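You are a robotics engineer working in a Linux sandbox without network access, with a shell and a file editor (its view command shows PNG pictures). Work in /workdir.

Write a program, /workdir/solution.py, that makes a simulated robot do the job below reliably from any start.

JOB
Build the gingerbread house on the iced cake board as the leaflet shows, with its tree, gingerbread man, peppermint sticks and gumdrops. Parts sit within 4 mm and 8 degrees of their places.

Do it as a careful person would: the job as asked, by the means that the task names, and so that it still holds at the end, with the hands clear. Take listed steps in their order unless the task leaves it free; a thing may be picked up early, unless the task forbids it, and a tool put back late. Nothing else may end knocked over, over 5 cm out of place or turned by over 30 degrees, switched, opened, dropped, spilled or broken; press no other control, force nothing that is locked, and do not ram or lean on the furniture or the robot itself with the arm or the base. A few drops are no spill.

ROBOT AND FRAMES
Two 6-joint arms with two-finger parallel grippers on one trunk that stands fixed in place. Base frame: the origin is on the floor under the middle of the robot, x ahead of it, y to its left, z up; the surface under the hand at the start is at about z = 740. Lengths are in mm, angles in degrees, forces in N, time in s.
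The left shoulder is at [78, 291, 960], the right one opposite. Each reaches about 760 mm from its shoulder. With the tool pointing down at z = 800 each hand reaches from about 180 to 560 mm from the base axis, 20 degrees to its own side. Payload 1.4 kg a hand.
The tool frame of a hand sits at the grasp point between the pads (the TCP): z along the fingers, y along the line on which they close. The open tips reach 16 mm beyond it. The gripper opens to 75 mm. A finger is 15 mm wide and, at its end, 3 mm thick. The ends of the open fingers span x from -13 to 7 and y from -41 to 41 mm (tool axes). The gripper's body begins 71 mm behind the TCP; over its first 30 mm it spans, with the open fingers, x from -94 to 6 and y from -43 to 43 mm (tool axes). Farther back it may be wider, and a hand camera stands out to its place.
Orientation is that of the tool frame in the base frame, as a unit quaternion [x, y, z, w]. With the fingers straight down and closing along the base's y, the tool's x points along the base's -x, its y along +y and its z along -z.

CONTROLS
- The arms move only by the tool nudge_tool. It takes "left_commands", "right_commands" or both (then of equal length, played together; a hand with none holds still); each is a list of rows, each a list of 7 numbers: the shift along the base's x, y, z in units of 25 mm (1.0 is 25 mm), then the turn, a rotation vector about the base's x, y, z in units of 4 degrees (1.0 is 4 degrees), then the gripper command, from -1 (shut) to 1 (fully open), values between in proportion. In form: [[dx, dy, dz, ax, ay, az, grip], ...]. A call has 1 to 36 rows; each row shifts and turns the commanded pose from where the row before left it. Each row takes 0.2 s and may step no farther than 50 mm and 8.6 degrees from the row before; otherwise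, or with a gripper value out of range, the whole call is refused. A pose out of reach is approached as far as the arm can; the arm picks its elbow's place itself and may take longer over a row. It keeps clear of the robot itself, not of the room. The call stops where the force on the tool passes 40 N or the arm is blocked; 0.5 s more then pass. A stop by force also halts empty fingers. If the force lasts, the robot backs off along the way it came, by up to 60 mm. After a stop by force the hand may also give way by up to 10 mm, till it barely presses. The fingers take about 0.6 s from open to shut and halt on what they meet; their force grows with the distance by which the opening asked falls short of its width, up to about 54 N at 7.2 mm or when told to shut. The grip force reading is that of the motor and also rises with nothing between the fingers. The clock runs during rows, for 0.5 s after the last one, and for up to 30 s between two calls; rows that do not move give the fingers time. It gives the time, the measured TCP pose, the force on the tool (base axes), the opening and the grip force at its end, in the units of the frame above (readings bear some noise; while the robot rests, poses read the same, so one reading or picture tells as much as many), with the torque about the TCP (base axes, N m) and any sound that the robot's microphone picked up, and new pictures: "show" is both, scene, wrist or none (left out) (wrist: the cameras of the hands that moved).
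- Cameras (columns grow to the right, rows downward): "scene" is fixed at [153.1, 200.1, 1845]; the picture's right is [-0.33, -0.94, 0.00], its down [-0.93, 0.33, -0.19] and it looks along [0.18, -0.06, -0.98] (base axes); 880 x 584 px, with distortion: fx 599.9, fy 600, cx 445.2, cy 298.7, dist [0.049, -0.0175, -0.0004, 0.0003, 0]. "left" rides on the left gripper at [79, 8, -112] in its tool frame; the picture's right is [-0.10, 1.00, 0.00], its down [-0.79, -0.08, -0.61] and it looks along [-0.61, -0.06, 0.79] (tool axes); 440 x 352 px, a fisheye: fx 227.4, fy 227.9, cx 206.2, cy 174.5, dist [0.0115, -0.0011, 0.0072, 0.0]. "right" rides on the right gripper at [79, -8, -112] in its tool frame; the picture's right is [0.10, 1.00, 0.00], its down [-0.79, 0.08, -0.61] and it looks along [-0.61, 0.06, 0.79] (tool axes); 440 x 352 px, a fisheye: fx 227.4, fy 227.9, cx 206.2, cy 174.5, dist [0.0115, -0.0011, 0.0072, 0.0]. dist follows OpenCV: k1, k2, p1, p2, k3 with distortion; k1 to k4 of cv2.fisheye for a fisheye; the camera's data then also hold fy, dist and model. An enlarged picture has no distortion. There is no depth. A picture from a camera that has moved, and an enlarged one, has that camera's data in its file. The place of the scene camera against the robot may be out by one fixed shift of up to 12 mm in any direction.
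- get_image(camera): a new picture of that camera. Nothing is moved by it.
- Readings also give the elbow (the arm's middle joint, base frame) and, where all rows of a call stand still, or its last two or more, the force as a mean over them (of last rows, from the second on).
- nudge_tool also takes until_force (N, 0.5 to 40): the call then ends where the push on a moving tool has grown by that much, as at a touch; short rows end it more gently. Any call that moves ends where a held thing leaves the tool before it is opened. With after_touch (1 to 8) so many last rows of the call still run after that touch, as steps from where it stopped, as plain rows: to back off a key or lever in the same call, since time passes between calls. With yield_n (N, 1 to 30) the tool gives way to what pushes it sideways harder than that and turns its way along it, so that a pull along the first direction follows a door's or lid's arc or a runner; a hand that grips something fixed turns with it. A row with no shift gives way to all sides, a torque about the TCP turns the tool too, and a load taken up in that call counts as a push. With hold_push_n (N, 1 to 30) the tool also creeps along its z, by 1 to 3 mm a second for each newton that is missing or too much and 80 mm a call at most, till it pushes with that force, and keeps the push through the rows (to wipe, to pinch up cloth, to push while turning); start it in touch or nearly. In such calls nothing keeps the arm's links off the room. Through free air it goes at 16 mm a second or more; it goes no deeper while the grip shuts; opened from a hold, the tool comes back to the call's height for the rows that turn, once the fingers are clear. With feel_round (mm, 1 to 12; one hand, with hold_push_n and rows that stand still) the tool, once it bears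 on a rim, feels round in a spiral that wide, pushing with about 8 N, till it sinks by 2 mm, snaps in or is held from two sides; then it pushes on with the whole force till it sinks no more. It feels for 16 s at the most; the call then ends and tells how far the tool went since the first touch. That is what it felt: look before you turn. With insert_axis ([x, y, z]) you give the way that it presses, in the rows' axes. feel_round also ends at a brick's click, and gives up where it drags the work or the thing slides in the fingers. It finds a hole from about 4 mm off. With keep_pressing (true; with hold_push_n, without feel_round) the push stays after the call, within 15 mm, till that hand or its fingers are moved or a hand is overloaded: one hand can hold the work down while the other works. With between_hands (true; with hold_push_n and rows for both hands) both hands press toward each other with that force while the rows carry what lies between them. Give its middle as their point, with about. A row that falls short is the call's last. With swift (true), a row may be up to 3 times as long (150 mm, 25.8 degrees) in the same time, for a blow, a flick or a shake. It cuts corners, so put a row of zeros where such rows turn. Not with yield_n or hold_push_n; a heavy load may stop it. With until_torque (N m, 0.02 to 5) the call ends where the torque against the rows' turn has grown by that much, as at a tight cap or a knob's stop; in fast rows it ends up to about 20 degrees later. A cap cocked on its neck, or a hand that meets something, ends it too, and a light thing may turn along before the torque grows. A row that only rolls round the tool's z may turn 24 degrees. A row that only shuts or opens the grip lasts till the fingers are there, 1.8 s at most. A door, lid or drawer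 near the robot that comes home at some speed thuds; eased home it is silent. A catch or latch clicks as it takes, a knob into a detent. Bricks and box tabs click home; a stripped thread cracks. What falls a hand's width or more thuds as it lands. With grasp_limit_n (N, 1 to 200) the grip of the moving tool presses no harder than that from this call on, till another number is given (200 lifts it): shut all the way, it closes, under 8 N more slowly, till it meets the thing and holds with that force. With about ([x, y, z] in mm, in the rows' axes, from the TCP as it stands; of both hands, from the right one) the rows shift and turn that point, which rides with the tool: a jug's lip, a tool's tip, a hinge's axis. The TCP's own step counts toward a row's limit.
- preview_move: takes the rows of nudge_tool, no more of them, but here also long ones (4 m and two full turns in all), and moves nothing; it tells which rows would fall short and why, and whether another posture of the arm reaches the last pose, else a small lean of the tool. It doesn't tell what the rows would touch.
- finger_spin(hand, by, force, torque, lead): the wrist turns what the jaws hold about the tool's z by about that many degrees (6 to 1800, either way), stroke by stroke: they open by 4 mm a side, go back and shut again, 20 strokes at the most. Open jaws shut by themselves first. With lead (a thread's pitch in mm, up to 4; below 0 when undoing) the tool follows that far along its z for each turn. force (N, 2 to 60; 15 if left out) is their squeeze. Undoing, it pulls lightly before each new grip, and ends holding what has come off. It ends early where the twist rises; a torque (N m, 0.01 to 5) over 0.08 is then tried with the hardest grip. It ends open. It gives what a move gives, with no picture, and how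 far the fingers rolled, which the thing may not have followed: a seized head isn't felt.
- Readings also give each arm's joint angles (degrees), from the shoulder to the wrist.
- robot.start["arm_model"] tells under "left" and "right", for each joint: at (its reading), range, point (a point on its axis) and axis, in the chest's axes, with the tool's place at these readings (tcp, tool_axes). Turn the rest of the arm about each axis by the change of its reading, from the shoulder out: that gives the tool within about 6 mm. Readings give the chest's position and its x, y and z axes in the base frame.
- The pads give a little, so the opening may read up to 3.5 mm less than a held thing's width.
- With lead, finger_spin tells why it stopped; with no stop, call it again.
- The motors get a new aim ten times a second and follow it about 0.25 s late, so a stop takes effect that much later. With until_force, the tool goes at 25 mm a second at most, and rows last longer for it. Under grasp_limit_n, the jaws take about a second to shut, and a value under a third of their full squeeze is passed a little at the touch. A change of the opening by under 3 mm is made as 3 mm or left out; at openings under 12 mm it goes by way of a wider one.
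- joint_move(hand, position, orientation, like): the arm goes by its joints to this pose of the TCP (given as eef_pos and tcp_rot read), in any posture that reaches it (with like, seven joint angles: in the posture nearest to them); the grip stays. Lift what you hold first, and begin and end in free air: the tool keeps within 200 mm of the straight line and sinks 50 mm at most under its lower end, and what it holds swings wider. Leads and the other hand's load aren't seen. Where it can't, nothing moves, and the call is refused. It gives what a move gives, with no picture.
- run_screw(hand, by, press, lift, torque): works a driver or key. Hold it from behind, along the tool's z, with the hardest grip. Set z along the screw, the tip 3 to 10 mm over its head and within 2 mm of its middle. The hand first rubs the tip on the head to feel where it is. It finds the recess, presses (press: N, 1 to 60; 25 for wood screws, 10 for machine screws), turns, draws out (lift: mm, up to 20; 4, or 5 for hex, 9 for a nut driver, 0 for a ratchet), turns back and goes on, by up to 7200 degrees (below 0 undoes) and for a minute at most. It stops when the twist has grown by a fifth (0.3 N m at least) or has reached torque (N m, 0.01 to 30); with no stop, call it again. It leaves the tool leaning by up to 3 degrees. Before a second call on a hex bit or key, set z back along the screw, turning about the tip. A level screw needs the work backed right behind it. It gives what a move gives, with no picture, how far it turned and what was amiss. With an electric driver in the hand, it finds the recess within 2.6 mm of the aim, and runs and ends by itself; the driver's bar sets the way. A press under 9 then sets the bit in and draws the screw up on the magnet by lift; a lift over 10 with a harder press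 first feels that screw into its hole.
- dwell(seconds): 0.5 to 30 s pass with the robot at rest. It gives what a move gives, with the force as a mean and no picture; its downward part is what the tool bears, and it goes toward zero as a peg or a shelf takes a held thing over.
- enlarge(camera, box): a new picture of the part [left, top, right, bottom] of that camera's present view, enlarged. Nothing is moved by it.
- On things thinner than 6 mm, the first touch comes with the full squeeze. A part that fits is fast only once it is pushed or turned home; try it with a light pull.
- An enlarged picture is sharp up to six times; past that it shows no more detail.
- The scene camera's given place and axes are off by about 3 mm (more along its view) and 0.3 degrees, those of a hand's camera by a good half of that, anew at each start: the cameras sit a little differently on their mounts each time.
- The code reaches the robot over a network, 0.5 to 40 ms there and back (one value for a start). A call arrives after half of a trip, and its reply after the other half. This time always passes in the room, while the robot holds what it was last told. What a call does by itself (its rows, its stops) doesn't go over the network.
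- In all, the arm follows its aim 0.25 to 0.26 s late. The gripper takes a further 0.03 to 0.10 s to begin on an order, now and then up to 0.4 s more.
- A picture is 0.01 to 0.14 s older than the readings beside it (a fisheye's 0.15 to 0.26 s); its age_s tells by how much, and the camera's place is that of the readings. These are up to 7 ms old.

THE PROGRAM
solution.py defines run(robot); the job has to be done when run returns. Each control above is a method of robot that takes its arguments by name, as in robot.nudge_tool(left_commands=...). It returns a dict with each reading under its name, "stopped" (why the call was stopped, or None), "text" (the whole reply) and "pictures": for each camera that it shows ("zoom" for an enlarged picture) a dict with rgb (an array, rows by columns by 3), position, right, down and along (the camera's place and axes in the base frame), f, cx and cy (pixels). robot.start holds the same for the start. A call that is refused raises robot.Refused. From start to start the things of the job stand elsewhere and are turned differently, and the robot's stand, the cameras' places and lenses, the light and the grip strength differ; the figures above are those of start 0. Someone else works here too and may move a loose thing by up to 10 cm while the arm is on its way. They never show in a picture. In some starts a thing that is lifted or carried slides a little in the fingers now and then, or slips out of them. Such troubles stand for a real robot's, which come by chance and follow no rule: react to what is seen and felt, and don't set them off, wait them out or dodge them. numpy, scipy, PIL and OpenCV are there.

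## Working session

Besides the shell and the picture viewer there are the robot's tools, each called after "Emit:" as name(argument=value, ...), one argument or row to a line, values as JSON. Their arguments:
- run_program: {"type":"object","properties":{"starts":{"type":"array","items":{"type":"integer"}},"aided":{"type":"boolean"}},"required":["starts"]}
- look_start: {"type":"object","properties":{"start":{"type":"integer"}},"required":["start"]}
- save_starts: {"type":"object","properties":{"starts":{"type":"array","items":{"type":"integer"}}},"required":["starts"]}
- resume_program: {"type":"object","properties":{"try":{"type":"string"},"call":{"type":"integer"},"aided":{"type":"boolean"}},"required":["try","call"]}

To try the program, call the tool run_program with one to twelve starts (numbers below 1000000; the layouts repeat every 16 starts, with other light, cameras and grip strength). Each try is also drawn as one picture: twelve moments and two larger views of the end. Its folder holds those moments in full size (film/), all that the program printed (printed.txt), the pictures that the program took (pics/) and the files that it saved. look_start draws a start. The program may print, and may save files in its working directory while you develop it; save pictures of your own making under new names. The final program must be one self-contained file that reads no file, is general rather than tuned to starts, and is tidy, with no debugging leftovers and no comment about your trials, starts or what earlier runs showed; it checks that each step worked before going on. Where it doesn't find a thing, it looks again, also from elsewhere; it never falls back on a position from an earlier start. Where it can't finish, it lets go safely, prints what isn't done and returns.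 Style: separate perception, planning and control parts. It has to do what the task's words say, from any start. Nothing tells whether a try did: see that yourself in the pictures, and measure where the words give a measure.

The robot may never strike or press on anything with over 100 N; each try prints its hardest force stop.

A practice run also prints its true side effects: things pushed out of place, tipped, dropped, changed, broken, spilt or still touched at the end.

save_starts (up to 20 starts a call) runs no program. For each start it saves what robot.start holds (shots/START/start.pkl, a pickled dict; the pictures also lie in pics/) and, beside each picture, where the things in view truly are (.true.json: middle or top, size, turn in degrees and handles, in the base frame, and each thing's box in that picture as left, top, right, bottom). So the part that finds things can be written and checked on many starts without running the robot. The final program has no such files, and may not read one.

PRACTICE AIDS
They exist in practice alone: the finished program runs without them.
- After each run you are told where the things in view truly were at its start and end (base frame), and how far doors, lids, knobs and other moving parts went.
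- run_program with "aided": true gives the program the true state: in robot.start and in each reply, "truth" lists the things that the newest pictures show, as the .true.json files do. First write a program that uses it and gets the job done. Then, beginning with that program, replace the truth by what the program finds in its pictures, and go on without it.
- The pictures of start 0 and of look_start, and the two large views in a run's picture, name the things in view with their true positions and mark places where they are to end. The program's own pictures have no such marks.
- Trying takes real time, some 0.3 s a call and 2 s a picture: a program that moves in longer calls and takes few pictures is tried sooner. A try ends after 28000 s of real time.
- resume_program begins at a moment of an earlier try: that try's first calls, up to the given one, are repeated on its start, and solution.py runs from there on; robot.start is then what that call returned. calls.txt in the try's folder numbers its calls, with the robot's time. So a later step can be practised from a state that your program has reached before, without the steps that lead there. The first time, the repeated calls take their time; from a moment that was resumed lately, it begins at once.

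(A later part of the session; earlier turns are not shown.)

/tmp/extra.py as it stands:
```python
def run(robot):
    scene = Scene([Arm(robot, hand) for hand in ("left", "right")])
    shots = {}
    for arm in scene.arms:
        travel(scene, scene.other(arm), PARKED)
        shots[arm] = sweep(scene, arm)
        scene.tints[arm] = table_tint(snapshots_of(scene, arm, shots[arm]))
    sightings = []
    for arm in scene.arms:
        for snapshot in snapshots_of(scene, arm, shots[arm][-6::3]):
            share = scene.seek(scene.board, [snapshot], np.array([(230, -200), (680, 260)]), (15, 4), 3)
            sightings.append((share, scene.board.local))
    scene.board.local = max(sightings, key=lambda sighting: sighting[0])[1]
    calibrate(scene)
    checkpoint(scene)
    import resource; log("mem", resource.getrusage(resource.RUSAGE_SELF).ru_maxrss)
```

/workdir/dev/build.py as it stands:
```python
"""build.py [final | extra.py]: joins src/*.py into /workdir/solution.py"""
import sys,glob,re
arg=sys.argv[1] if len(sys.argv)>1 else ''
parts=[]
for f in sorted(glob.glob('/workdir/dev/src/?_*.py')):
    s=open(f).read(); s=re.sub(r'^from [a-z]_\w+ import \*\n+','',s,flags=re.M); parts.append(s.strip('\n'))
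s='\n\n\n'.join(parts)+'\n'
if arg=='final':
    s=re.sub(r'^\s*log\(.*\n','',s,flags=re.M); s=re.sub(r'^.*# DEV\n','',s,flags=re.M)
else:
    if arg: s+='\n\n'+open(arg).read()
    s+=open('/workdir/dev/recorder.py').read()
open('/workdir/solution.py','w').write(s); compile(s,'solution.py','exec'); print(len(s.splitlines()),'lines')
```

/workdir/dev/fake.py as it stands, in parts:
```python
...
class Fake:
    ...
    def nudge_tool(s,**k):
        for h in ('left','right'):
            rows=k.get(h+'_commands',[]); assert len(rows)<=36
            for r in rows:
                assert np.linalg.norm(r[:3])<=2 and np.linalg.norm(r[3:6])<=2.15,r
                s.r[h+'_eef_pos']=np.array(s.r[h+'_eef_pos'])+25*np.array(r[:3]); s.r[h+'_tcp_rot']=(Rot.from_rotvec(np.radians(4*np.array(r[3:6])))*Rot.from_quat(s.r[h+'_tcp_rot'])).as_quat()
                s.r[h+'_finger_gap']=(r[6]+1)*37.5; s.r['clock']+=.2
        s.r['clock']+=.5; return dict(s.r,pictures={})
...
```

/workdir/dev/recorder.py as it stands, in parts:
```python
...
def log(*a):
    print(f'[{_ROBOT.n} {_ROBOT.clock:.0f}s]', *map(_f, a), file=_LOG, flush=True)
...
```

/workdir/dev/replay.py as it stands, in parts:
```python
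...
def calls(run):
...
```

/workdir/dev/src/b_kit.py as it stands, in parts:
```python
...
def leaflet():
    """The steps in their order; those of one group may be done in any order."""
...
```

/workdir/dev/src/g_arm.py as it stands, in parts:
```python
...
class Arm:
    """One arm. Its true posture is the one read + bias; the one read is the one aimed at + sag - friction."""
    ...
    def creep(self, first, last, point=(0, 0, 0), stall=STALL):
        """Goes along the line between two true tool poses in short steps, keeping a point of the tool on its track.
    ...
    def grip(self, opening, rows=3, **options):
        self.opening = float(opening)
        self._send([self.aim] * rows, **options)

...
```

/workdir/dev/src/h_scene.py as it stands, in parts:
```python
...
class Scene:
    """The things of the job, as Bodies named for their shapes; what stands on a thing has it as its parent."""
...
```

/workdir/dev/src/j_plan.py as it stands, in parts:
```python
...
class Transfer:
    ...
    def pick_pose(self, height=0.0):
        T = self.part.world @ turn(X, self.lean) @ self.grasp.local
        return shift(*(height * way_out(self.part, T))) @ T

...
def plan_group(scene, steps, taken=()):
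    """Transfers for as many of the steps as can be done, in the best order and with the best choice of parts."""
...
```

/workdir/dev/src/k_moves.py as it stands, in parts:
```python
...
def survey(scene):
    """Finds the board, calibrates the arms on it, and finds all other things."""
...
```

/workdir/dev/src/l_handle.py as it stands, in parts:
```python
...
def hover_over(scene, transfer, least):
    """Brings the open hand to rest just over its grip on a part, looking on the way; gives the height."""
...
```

```bash
cd /workdir/dev; grep -n "PLAN lower" ../runs/048_start68/log.txt; awk '/PLAN lower/{f=1} f{print; if(++c>28) exit}' ../runs/048_start68/log.txt | cut -c1-200; cat ../runs/048_start68/printed.txt | tail -5
```

```text
554:[613 949s] PLAN lower tree half left 0.10 0 20.00 [-0.0 0.0 -1.0 0.0 -0.0 38.0] 
[613 949s] PLAN lower tree half left 0.10 0 20.00 [-0.0 0.0 -1.0 0.0 -0.0 38.0] 
[615 954s]   look lower tree half (290,0.86) (49,0.73) hand [0.2 0.3 -1.7] thing [-1.8 3.2 -0.0] 0.00
[617 956s]   look lower tree half (300,0.78) (65,0.75) hand [-0.2 -0.3 -1.6] thing [1.0 -1.0 -0.0] 0.00
[619 959s]   look lower tree half (253,0.64) (75,0.75) hand [0.2 0.0 0.5] thing [-0.1 0.0 0.0] 0.00
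[619 959s]   hover 10.00 [-0.3 -0.9 0.6] [-0.1 -0.6 -0.3]
[620 960s]       creep 2.92 0.71 [0.1 -0.1 -0.0] [0.0 0.4 0.2 -0.6 0.0 0.0]
[621 961s]       creep 5.91 0.01 [0.6 0.1 -0.0] [0.0 0.4 0.1 -0.5 0.0 0.0]
[622 962s]       creep 8.89 0.01 [0.1 -0.3 0.0] [0.0 0.4 0.2 -0.5 0.0 0.0]
[623 962s]       creep 10.78 -0.39 [0.2 -0.5 0.0] [0.0 0.2 0.0 -0.2 0.0 0.0]
[624 962s]   look lower tree half (235,0.62) (59,0.64) hand [-0.3 -0.3 -0.4] thing [0.0 -0.1 -0.0] 0.00
[624 962s]   down [0.2 -0.6 0.4] 25.80 0.10
[625 965s]   gripped 4.50 14.20
[626 966s]       creep 4.84 -0.94 [-0.5 -0.3 0.0] [0.0 -0.5 0.0 0.4 0.0 0.0]
[627 966s]       creep 7.61 0.22 [-2.2 -1.5 0.0] [0.0 -0.5 0.0 0.4 0.0 0.0]
[628 967s]       creep 11.32 -0.71 [-0.5 -0.1 0.0] [0.0 -0.5 0.0 0.2 0.1 0.1]
[629 968s]       creep 13.20 0.79 [-1.2 -0.7 0.0] [0.0 -0.5 0.0 0.3 0.0 0.0]
[630 969s]       creep 15.32 -0.62 [-0.4 -0.2 0.0] [0.0 -0.3 0.0 0.1 0.0 0.0]
[631 970s]   lifted 4.50 14.90
[632 970s]   in hand (43,0.64) [-0.4 -0.2 -0.1 0.3 -0.3 -0.3]
[637 991s]   board (((236,0.85),(37,0.60)),((203,0.83),(49,0.73))) part [-1.1 0.1 1.0 0.3 0.0 0.3] hands ((1.49,1.21),(3.69,0.50))
[640 994s]   board (((178,0.82),(40,0.62)),((214,0.81),(52,0.73))) part [-0.3 0.1 0.2 0.1 -0.2 0.0] hands ((1.16,0.09),(0.36,0.33))
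[640 994s]   hover 19.50 [20.2 20.2 20.3 20.3] off [1.2 0.4] place [-1.2 0.4 20.3 0.0 -0.1 -0.1] TRUE ([-2.6 2.0 20.0],0,2) astray ()
[641 996s]       creep 2.85 0.15 [0.4 -0.3 -0.0] [0.0 0.2 0.4 -0.6 0.0 0.1]
[642 997s]       creep 5.54 0.30 [0.5 -0.1 -0.0] [0.0 0.3 0.3 -0.6 0.0 0.0]
[643 997s]       creep 7.82 -0.53 [0.6 -0.0 -0.0] [0.0 0.2 0.1 -0.3 0.0 0.0]
[645 997s]   board (((163,0.82),(40,0.63)),((215,0.82),(66,0.88))) part [-0.1 0.0 0.2 0.1 0.1 -0.0] hands ((0.93,0.11),(0.19,0.04))
[645 997s]   moved 13.00 True [13.4 13.5 13.3 13.3] off [0.7 1.0] place [-0.7 0.9 13.4 0.2 0.2 -0.1] TRUE ([-1.6 1.9 12.0],0,2) astray ()
[646 999s]       creep 2.57 0.42 [0.8 -0.8 -0.0] [0.0 0.3 0.3 -0.5 0.0 0.0]
[647 1000s]       creep 5.33 0.23 [-0.3 -0.4 0.0] [0.0 0.3 0.2 -0.5 0.0 0.0]
The house is built.
```

```bash
cd /workdir/dev; grep -n "STATE 291" ../runs/048_start75/log.txt; awk '/STATE 291/{f=1} f{print; if(++c>12) exit}' ../runs/048_start75/log.txt | cut -c1-220; grep -n -B12 -A6 "GIVEN UP the door" ../runs/048_start75/log.txt | cut -c1-220
```

```text
216:[291 411s] STATE 291 cpu 169.05
[291 411s] STATE 291 cpu 169.05
[291 411s] PLAN window gable left 0.30 0 20.00 [0.2 0.0 -1.0 -1.2 0.0 90.9] 
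[293 416s]   look window gable (306,0.89) (79,0.84) hand [-0.9 0.0 -3.3] thing [-3.0 0.3 -0.0] 0.10
[295 418s]   look window gable (339,0.91) (90,0.84) hand [-0.5 0.0 -3.9] thing [0.9 -0.2 -0.0] 0.10
[297 421s]   look window gable (386,0.91) (102,0.82) hand [0.1 -0.1 0.3] thing [0.0 0.1 0.0] 0.20
[297 421s]   hover 10.00 [0.2 1.1 -0.9] [-0.3 0.0 0.2]
[298 422s]       creep 2.08 0.11 [0.2 0.5 -0.0] [0.0 0.1 0.4 -0.5 0.0 0.1]
[299 423s]       creep 5.23 -0.16 [-1.0 0.7 0.0] [0.0 0.2 0.4 -0.6 0.0 0.0]
[300 424s]       creep 8.42 -0.18 [-0.3 0.5 0.0] [0.0 0.2 0.3 -0.6 0.0 0.0]
[301 424s]       creep 10.01 -0.01 [-0.0 -0.1 0.0] [0.0 0.1 0.2 -0.3 0.0 0.0]
[302 424s]   look window gable (374,0.91) (105,0.80) hand [0.2 -0.0 -0.1] thing [0.0 0.0 -0.0] 0.00
[302 424s]   down [0.2 -0.0 -0.0] 24.80 0.00
[303 427s]   gripped 5.50 12.60
203-[276 394s]       creep 22.78 -1.63 [-0.3 -0.2 0.0] [0.0 -0.4 0.0 0.2 0.0 0.1]
204-[277 395s]       creep 23.88 0.39 [-0.2 -0.1 0.0] [0.0 -0.2 0.0 0.1 0.0 0.1]
205-[280 397s]   board (((344,0.90),(31,0.78)),((374,0.92),(16,0.57))) part [0.0 0.0 -0.1 0.6 0.4 0.7] hands ((2.57,0.31),(0.88,0.11))
206-[280 397s]   SET door [0.0 2.0 -0.3 0.1 0.7 0.7] (47,0.69) TRUE ([1.0 7.6 0.0],0,20)
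207-[282 397s]     scattered 12 0.38 0.52
208-[282 397s]   board (((350,0.94),(20,0.54)),((362,0.90),(14,0.50))) part [-0.2 3.6 0.1 2.6 0.7 0.2] hands ((0.54,0.22),(0.70,0.04))
209-[282 397s]   SET door [-0.2 2.9 4.1 36.6 0.6 0.4] (34,0.52) TRUE ([1.0 7.6 0.0],0,20)
210-[284 397s]   board (((346,0.88),(41,0.98)),((366,0.90),(11,0.55))) part [0.1 -0.6 -1.2 0.8 0.3 -0.4] hands ((1.35,0.33),(0.18,0.08))
211-[284 397s]   SET door [0.1 -1.2 1.3 -33.2 0.1 -0.4] (52,0.84) TRUE ([1.0 7.6 0.0],0,20)
212-[287 405s]   board (((336,0.89),(41,0.95)),((300,0.91),(21,0.72))) part [-0.1 -3.2 -0.4 6.1 0.4 0.5] hands ((0.78,0.10),(3.79,0.75))
213-[287 405s]   SET door [0.0 -4.0 2.8 -27.1 0.6 -0.1] (62,0.86) TRUE ([1.0 7.6 0.0],0,20)
214-[287 405s] TROUBLE Trouble the door is off its place
215:[290 410s] GIVEN UP the door is out of reach
216-[291 411s] STATE 291 cpu 169.05
217-[291 411s] PLAN window gable left 0.30 0 20.00 [0.2 0.0 -1.0 -1.2 0.0 90.9] 
218-[293 416s]   look window gable (306,0.89) (79,0.84) hand [-0.9 0.0 -3.3] thing [-3.0 0.3 -0.0] 0.10
219-[295 418s]   look window gable (339,0.91) (90,0.84) hand [-0.5 0.0 -3.9] thing [0.9 -0.2 -0.0] 0.10
220-[297 421s]   look window gable (386,0.91) (102,0.82) hand [0.1 -0.1 0.3] thing [0.0 0.1 0.0] 0.20
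221-[297 421s]   hover 10.00 [0.2 1.1 -0.9] [-0.3 0.0 0.2]
```

```bash
cd /workdir/dev; cat > /tmp/exp.py <<'E'
def run(robot):
    scene = Scene([Arm(robot, hand) for hand in ("left", "right")]); survey(scene)
    groups = leaflet()
    steps = [g for g in groups if g][0]
    transfer = plan_group(scene, steps)[0]
    arm = transfer.arm
    height = hover_over(scene, transfer, 0.5)
    arm.creep(transfer.pick_pose(height), transfer.pick_pose())
    def rows(n, opening, **o):
        r = robot.nudge_tool(**{arm.hand + "_commands": [[0, 0, 0.004 * (-1) ** i, 0, 0, 0, 2 * opening / 75 - 1] for i in range(n)]}, **o)
        return r["clock"], r[arm.hand + "_finger_gap"], r[arm.hand + "_finger_force"]
    for limit, first, to in ((14, 26, 0), (10, 26, 0), (7, 26, 0), (3, 26, 0), (14, 16, 0), (14, 11, 0), (200, 16, 4), (200, 9, 4)):
        out = []
        for k in (1, 2, 3, 4, 5, 6, 7, 1, 2, 3):
            arm.grip(first, 2, grasp_limit_n=200); t0 = robot.clock
            s = [rows(k, to, grasp_limit_n=limit)]
            while s[-1][0] - t0 < 3.0: s.append(rows(1, to))
            out += [(round(t - t0, 1), g, f) for t, g, f in s]
        log("VAR", limit, first, to, " ".join(f"{t}:{g:.1f}/{f:.0f}" for t, g, f in sorted(out)))
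    arm.grip(26, 2)
E
./py build.py /tmp/exp.py; grep -n "STATE\|PLAN" ../runs/048_start68/log.txt | head -6 | cut -c1-150; grep -n "STATE\|PLAN" ../runs/048_start69/log.txt | head -3 | cut -c1-150
```

```text
2767 lines
107:[122 313s] STATE 122 cpu 1146.02
108:[122 313s] PLAN wall left 0.50 0 20.00 [-0.2 0.0 -1.0 1.2 0.0 57.9] 
163:[183 409s] STATE 183 cpu 1193.10
164:[183 409s] PLAN wall left 7.40 -11 20.00 [-0.3 0.0 -1.0 1.8 -0.0 57.8] 
217:[246 496s] STATE 246 cpu 1217.78
218:[246 496s] PLAN door left 2.80 0 20.00 [0.0 0.0 -1.0 -0.0 -0.0 39.0] 
41:[88 231s] STATE 88 cpu 85.73
42:[88 231s] PLAN wall left 0.30 0 20.00 [-0.1 0.0 -1.0 0.6 0.0 58.0] 
91:[146 301s] STATE 146 cpu 103.51
```

Emit:
resume_program(
  try="048_start68",
  call=122,
  aided=true,
)

```text
start 68: the program ran to its end; ended at 699 s after 294 calls; force stops 0; side effects: ginger wall1 broken; picture: runs/049_start68/film.png
truly, at the start (base frame, mm): iced cake board middle [311.0, 23.0, 752.0], turned -1.0 degrees; gingerbread wall middle [186.0, 248.0, 779.0], turned -89.0 degrees; doorway gable middle [290.0, 249.0, 801.0], turned -89.0 degrees; tree half middle [400.0, 388.0, 789.0], turned -93.0 degrees; gingerbread roof middle [213.0, -225.0, 752.0], turned -7.0 degrees; gingerbread wall middle [238.0, 248.0, 779.0], turned -89.0 degrees; window gable middle [342.0, 250.0, 801.0], turned -89.0 degrees; tree half middle [452.0, 386.0, 789.0], turned -93.0 degrees; gingerbread roof middle [302.0, -438.0, 752.0], turned -22.0 degrees; gingerbread door cookie middle [296.0, 394.0, 773.0], turned -93.0 degrees; gingerbread man middle [348.0, 391.0, 778.0], turned -93.0 degrees; gingerbread chimney middle [410.0, -316.0, 763.0], turned -163.0 degrees; peppermint stick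 middle [414.0, -139.0, 775.0], turned -124.0 degrees; peppermint stick middle [392.0, -173.0, 775.0], turned -124.0 degrees; red gumdrop middle [404.0, -257.0, 750.0], turned 30.0 degrees; green gumdrop middle [333.0, -306.0, 750.0], turned 132.0 degrees
truly, at the end (base frame, mm): iced cake board middle [297.0, 50.0, 752.0], turned 6.0 degrees; gingerbread wall middle [187.0, 248.0, 779.0], turned -89.0 degrees; doorway gable middle [291.0, 249.0, 801.0], turned -89.0 degrees; tree half middle [400.0, 388.0, 789.0], turned -93.0 degrees; gingerbread roof middle [213.0, -225.0, 752.0], turned -7.0 degrees; gingerbread wall middle [241.0, 250.0, 779.0], turned -89.0 degrees; window gable middle [343.0, 250.0, 801.0], turned -89.0 degrees; tree half middle [452.0, 386.0, 789.0], turned -93.0 degrees; gingerbread roof middle [302.0, -438.0, 752.0], turned -22.0 degrees; gingerbread door cookie middle [296.0, 394.0, 773.0], turned -93.0 degrees; gingerbread man middle [348.0, 391.0, 778.0], turned -93.0 degrees; gingerbread chimney middle [410.0, -316.0, 763.0], turned -163.0 degrees; peppermint stick middle [414.0, -139.0, 775.0], turned -124.0 degrees; peppermint stick middle [392.0, -173.0, 775.0], turned -124.0 degrees; red gumdrop middle [404.0, -257.0, 750.0], turned 30.0 degrees; green gumdrop middle [333.0, -306.0, 750.0], turned 132.0 degrees
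```

```bash
cd /workdir/dev; grep VAR ../runs/049_start68/log.txt | fold -w 220
```

```text
[160 389s] VAR 14 26 0 2.5:3.6/16 2.6:3.6/17 2.7:3.6/16 2.8:3.6/16 2.8:3.6/16 2.8:3.6/16 2.8:3.6/17 2.9:3.6/16 3.3:3.6/16 3.3:3.6/16 3.3:3.6/17 3.4:3.6/17 3.5:3.6/16 3.5:3.6/17 3.5:3.6/17 3.5:3.6/17 3.6:3.6/17 3.6:3.6/17
[188 433s] VAR 10 26 0 2.5:3.6/12 2.6:2.4/14 2.6:2.7/13 2.6:3.3/12 2.6:3.3/12 2.7:3.3/12 2.8:2.7/12 2.8:3.3/12 3.1:2.7/13 3.2:2.7/13 3.2:3.6/12 3.3:2.4/14 3.3:2.7/13 3.3:3.3/12 3.3:3.3/13 3.5:2.7/12 3.5:3.3/12 3.5:3.3/12
[216 478s] VAR 7 26 0 2.4:2.7/8 2.5:2.7/9 2.7:2.7/8 2.8:2.7/8 2.8:2.7/9 2.8:2.7/9 2.9:2.7/8 2.9:2.7/10 3.1:2.7/8 3.1:2.7/9 3.2:2.7/9 3.4:2.7/8 3.4:2.7/9 3.5:2.7/9 3.5:2.7/10 3.5:2.7/10 3.6:2.7/8 3.7:2.7/9
[242 522s] VAR 3 26 0 2.2:3.0/2 2.3:2.7/7 2.6:2.7/6 2.7:2.7/6 2.7:2.7/7 2.9:3.0/2 3.0:2.7/6 3.0:2.7/7 3.1:2.7/6 3.1:2.7/6 3.1:2.7/7 3.3:2.7/6 3.4:2.7/6 3.4:2.7/7 3.4:2.7/7 3.6:3.0/2
[278 567s] VAR 14 16 0 1.9:2.4/18 1.9:2.4/18 1.9:2.4/18 2.0:2.1/18 2.1:2.4/15 2.2:2.4/18 2.2:2.4/18 2.2:2.4/18 2.3:2.4/18 2.6:2.4/18 2.6:2.4/18 2.6:2.4/18 2.7:2.1/18 2.8:2.4/15 2.9:2.4/17 2.9:2.4/18 3.0:2.4/18 3.0:2.4/18
 3.2:2.4/16 3.3:2.4/18 3.3:2.4/18 3.4:2.4/18 3.5:2.1/18 3.6:2.4/15 3.7:2.4/17 3.7:2.4/18
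[323 611s] VAR 14 11 0 0.9:2.4/15 1.1:2.1/25 1.1:2.1/27 1.3:1.8/31 1.3:2.1/28 1.6:2.1/19 1.6:2.4/14 1.8:2.1/18 1.8:2.4/17 1.9:2.1/24 1.9:2.1/26 2.0:1.8/30 2.0:2.1/26 2.1:2.1/28 2.2:2.1/29 2.3:2.1/19 2.4:2.4/14 2.5:2.1/17
 2.5:2.4/17 2.6:2.1/25 2.6:2.1/26 2.7:1.8/30 2.7:2.1/26 2.8:2.1/27 2.9:2.1/28 3.0:2.1/19 3.1:2.4/15 3.2:2.4/17 3.3:2.1/17 3.3:2.1/25 3.3:2.1/26 3.4:1.8/30 3.4:2.1/26 3.5:2.1/28 3.6:2.1/28
[369 655s] VAR 200 16 4 0.9:3.9/0 0.9:4.5/0 0.9:4.8/0 1.1:5.1/0 1.3:3.9/0 1.4:3.9/0 1.6:3.9/0 1.6:3.9/0 1.6:4.5/0 1.6:4.8/0 1.7:3.6/0 1.8:5.1/0 1.9:3.3/0 2.1:3.9/0 2.1:3.9/0 2.1:4.5/0 2.3:3.9/0 2.3:4.8/0 2.4:3.6/0 2.4:3.
9/0 2.4:4.5/0 2.6:3.3/0 2.6:5.1/0 2.8:3.9/0 2.8:3.9/0 2.8:4.5/0 3.0:3.9/0 3.1:3.6/0 3.1:3.9/0 3.1:4.5/0 3.1:4.8/0 3.3:3.3/0 3.3:5.1/0 3.5:3.9/0 3.5:3.9/0 3.5:4.5/0
[415 698s] VAR 200 9 4 1.0:3.9/0 1.1:3.3/0 1.2:3.9/0 1.3:3.0/0 1.3:4.5/0 1.3:4.8/0 1.5:3.6/0 1.5:4.8/0 1.7:3.9/0 1.8:3.3/0 1.9:3.9/0 1.9:4.2/0 2.0:3.0/0 2.0:4.5/0 2.1:4.2/0 2.1:4.8/0 2.2:3.6/0 2.2:4.8/0 2.4:3.9/0 2.5:3.3
/0 2.6:3.9/0 2.6:4.2/0 2.7:3.0/0 2.8:4.2/0 2.8:4.5/0 2.8:4.8/0 3.0:3.6/0 3.0:4.8/0 3.1:3.9/0 3.3:3.3/0 3.3:3.9/0 3.4:4.2/0 3.5:3.0/0 3.5:4.5/0 3.5:4.8/0 3.6:4.2/0
```

```bash
cd /workdir/dev; for s in 64 68 70; do grep -h "rehearsed\|shifted\|drawn\|STATE" ../runs/048_start$s/log.txt | awk '/STATE/{print; exit} {print}' | cut -c1-80 | sed 's/\[[0-9]* [0-9]*s\]//' | tr '\n' ';' ; echo; echo; done; for s in 64 65 68 69 70 72 75 76 78 79; do grep "STATE" ../runs/048_start$s/log.txt | tail -1; done
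```

```text
 rehearsed 15.97;   shifted -42.00 0.00 0 0.42 0.40; rehearsed 15.80;   shifted -42.00 0.00 0 0.44 0.40;   drawn [374.5 18.3] 174.12; STATE 118 cpu 137.52;

 rehearsed 8.74;   shifted -42.00 0.00 0 0.38 40.00;   shifted -42.00 0.00 12 0.37 40.00;   shifted -42.00 0.00 -12 0.38 10.71;   shifted -42.00 0.00 -24 0.39 8.40;   shifted -38.06 17.75 0 0.37 14.83;   shifted -38.06 17.75 12 0.37 16.89;   shifted -38.06 17.75 -12 0.38 8.22;   shifted -38.06 -17.75 0 0.38 16.89;   shifted -38.06 -17.75 -12 0.39 7.94;   shifted -38.06 -17.75 -24 0.40 7.62;   shifted -21.00 36.37 0 0.36 46.63;   shifted -21.00 36.37 12 0.36 6.67; rehearsed 8.74;   shifted -42.00 0.00 0 0.40 40.00;   shifted -42.00 0.00 12 0.39 40.00;   shifted -42.00 0.00 -12 0.40 9.38;   shifted -42.00 0.00 -24 0.41 8.27;   shifted -38.06 17.75 0 0.39 10.81;   shifted -38.06 17.75 12 0.39 16.89;   shifted -38.06 17.75 -12 0.40 8.09;   shifted -38.06 -17.75 0 0.40 12.34;   shifted -38.06 -17.75 -12 0.40 7.83;   shifted -38.06 -17.75 -24 0.40 7.54;   shifted -21.00 36.37 0 0.39 46.63;   shifted -21.00 36.37 12 0.39 6.66; rehearsed 6.60;   shifted -42.00 0.00 0 0.40 40.00;   shifted -42.00 0.00 -12 0.41 40.00;   shifted -38.06 -17.75 0 0.40 40.00;   shifted -38.06 -17.75 12 0.39 40.00;   shifted -38.06 -17.75 -12 0.41 40.00;   shifted -38.06 -17.75 -24 0.42 16.89;   shifted -21.00 -36.37 0 0.40 6.61;   shifted -21.00 -36.37 -12 0.41 7.38;   shifted -21.00 -36.37 -24 0.42 7.26; STATE 122 cpu 1146.02;

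 rehearsed 41.44;   shifted -42.00 0.00 12 1.44 1.31;   shifted -38.06 -17.75 12 1.52 1.17;   shifted -38.06 -17.75 24 1.69 40.00;   shifted -21.00 -36.37 0 1.58 40.00;   shifted -21.00 -36.37 12 1.75 10.92;   shifted -21.00 -36.37 24 1.99 40.00; rehearsed 41.33;   shifted -42.00 0.00 12 1.50 1.24;   shifted -38.06 -17.75 12 1.54 1.00;   shifted -38.06 -17.75 24 1.67 40.00;   shifted -21.00 -36.37 0 1.57 40.00;   shifted -21.00 -36.37 12 1.72 10.71;   shifted -21.00 -36.37 24 1.97 40.00; rehearsed 41.13;   shifted -42.00 0.00 24 1.56 42.47;   shifted -38.06 -17.75 24 1.80 40.00;   shifted -21.00 -36.37 0 1.74 40.00;   shifted -21.00 -36.37 12 1.80 5.63;   shifted -21.00 -36.37 24 1.87 40.00; STATE 127 cpu 212.97;

[725 1251s] STATE 725 cpu 654.51
[1119 1444s] STATE 1119 cpu 348.37
[1114 1599s] STATE 1114 cpu 1460.73
[1058 1440s] STATE 1058 cpu 377.48
[1642 2080s] STATE 1642 cpu 635.95
[1201 1540s] STATE 1201 cpu 400.85
[1068 1377s] STATE 1068 cpu 377.66
[1723 2046s] STATE 1723 cpu 475.81
[1278 1646s] STATE 1278 cpu 403.57
[1220 1493s] STATE 1220 cpu 353.25
```

```bash
cd /workdir/dev; for s in 64 70; do awk '/rehearsed/{f=1} /STATE/{exit} f&&!/shifted/&&!/creep/{print}' ../runs/048_start$s/log.txt | cut -c1-170; echo; done; ./py - <<'E'
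from replay import *
d,C=calls('048_start70')
for n,name,a,r in C:
    if 88<n<127 and name=='nudge_tool':
        k=[k for k in a if 'commands' in k][0]; h=k.split('_')[0]; R=np.array(a[k])
        if len(R)>8 and 'yield_n' in a: print(n,h,len(R),np.round(R[:,:3].sum(0)*25,1),r[h+'_eef_pos'],r[h+'_wrist_force'],r[h+'_finger_gap'],r[h+'_finger_force'],r['stopped'])
E
```

```text
[78 145s] rehearsed 15.97
[81 187s]   look board (517,1.00) (517,1.00) hand [0.0 0.0 1.0] thing [0.3 -0.4 0.0] 0.10
[83 190s]   look board (551,1.00) (551,1.00) hand [0.2 0.1 1.2] thing [0.4 0.3 0.0] 0.10
[85 192s]   look board (538,1.00) (538,1.00) hand [0.3 0.1 0.4] thing [0.1 0.2 0.0] 0.20
[85 192s]   hover 10.00 [1.1 0.1 1.4] [0.2 0.2 -0.2]
[90 196s]   look board (527,1.00) (527,1.00) hand [0.1 0.3 -0.2] thing [0.0 0.0 -0.0] 0.00
[90 196s]   down [0.1 0.4 0.8] 41.00 0.00
[91 198s]   gripped 20.80 4.20
[92 202s] INTERRUPTED left stopped in row 16 (left hand): the held thing left the tool; the commanded pose is now the measured one ()
[92 202s] TROUBLE Stopped stopped in row 16 (left hand): the held thing left the tool; the commanded pose is now the measured one
[95 207s] rehearsed 15.80
[97 240s]     scattered 3 0.27 0.99
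[97 240s]   look board (500,0.99) (500,0.99) hand [0.3 2.2 1.2] thing [19.9 2.5 0.0] 0.30
[99 243s]   look board (556,0.99) (556,0.99) hand [0.2 0.6 1.4] thing [2.4 1.0 0.0] 0.00
[101 246s]   look board (548,1.00) (548,1.00) hand [-0.1 0.1 -0.6] thing [0.0 -0.0 -0.0] 0.10
[101 246s]   hover 10.00 [-0.8 0.5 -0.9] [-0.3 -0.1 0.2]
[106 249s]   look board (539,0.99) (539,0.99) hand [-0.4 -0.6 0.4] thing [-0.1 -0.1 0.0] 0.10
[106 249s]   down [-0.3 -0.2 0.5] 40.80 0.00
[107 252s]   gripped 21.00 6.50
[117 264s]     scattered 5 0.24 1.00
[117 264s]   look board (551,1.00) (551,1.00) hand [-0.0 -1.3 1.8] thing [-10.9 -0.0 0.0] 0.20
[117 264s]   drawn [374.5 18.3] 174.12

[78 144s] rehearsed 41.44
[81 186s]   look board (380,1.00) (380,1.00) hand [-0.2 -0.1 0.0] thing [-0.6 -2.0 -0.0] 0.10
[83 190s]   look board (455,0.99) (455,0.99) hand [0.6 0.1 0.8] thing [0.3 0.3 0.0] 0.10
[85 192s]   look board (419,0.96) (419,0.96) hand [-0.2 0.5 -0.8] thing [0.3 0.2 -0.0] 0.10
[85 192s]   hover 10.00 [-1.5 -0.6 -0.7] [0.3 -0.3 -0.0]
[90 195s]   look board (395,0.93) (395,0.93) hand [-0.8 -0.7 0.1] thing [-0.1 -0.1 -0.0] 0.10
[90 195s]   down [-0.8 -0.5 -0.0] 41.00 0.10
[91 199s]   gripped 20.50 6.10
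[92 202s] INTERRUPTED left stopped in row 13 (left hand): the held thing left the tool; the commanded pose is now the measured one ()
[92 202s] TROUBLE Stopped stopped in row 13 (left hand): the held thing left the tool; the commanded pose is now the measured one
[95 206s] rehearsed 41.33
[97 239s]   look board (317,1.00) (317,1.00) hand [-0.7 0.1 0.7] thing [1.0 -9.0 0.0] 0.30
[99 242s]   look board (436,0.98) (436,0.98) hand [0.2 0.2 0.4] thing [0.8 -0.4 0.0] 0.10
[101 245s]   look board (389,0.94) (389,0.94) hand [-0.4 -0.0 0.2] thing [-0.0 -0.3 -0.0] 0.00
[101 245s]   hover 10.00 [-1.7 -0.2 -0.6] [0.2 -0.1 -0.1]
[106 248s]   look board (381,0.94) (381,0.94) hand [-0.1 -0.3 -0.2] thing [-0.0 0.0 -0.0] 0.20
[106 248s]   down [0.1 -0.1 -0.3] 40.80 0.10
[107 251s]   gripped 21.00 6.40
[108 256s] INTERRUPTED left stopped in row 20 (left hand): the held thing left the tool; the commanded pose is now the measured one ()
[108 256s] TROUBLE Stopped stopped in row 20 (left hand): the held thing left the tool; the commanded pose is now the measured one
[111 260s] rehearsed 41.13
[113 294s]   look board (274,1.00) (274,1.00) hand [-1.0 -0.0 1.2] thing [-0.1 -14.1 0.0] 0.50
[115 297s]   look board (406,0.99) (406,0.99) hand [-0.1 0.2 0.5] thing [0.8 -1.6 0.0] 0.00
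[117 299s]   look board (364,0.93) (364,0.93) hand [0.1 0.0 0.1] thing [0.0 0.0 0.0] 0.10
[117 299s]   hover 10.00 [0.0 0.1 0.6] [-0.1 -0.1 0.3]
[121 302s]   look board (334,0.93) (334,0.93) hand [-0.6 -0.1 -0.3] thing [-0.0 -0.0 -0.0] 0.10
[121 302s]   down [-0.6 0.3 -0.9] 41.20 0.10
[122 304s]   gripped 21.00 3.50
[123 308s] INTERRUPTED left stopped in row 18 (left hand): the held thing left the tool; the commanded pose is now the measured one ()
[123 308s] TROUBLE Stopped stopped in row 18 (left hand): the held thing left the tool; the commanded pose is now the measured one
[124 310s] INTERRUPTED left stopped in row 2 (left hand): the held thing left the tool; the commanded pose is now the measured one ()

92 left 20 [-35.1  -1.    7.4] [557.0, 39.5, 777.5] [-3.5, 2.3, 0.8] 11.5 0.0 stopped in row 13 (left hand): the held thing left the tool; the commanded pose is now the measured one
100 left 9 [  0.3  -0.7 -34.3] [558.3, 38.0, 781.4] [0.3, 1.0, 1.4] 40.8 0.2 None
108 left 20 [-40.    0.2   4.6] [530.5, 35.6, 779.1] [-2.1, 1.3, -0.2] 4.8 0.0 stopped in row 20 (left hand): the held thing left the tool; the commanded pose is now the measured one
116 left 9 [ -2.1   0.8 -34.5] [541.4, 37.2, 779.1] [-1.2, -0.9, 1.0] 41.2 0.1 None
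123 left 19 [-17.8 -36.5  -0.8] [533.0, 9.8, 775.4] [1.6, -1.9, 3.9] 17.2 3.7 stopped in row 18 (left hand): the held thing left the tool; the commanded pose is now the measured one
```

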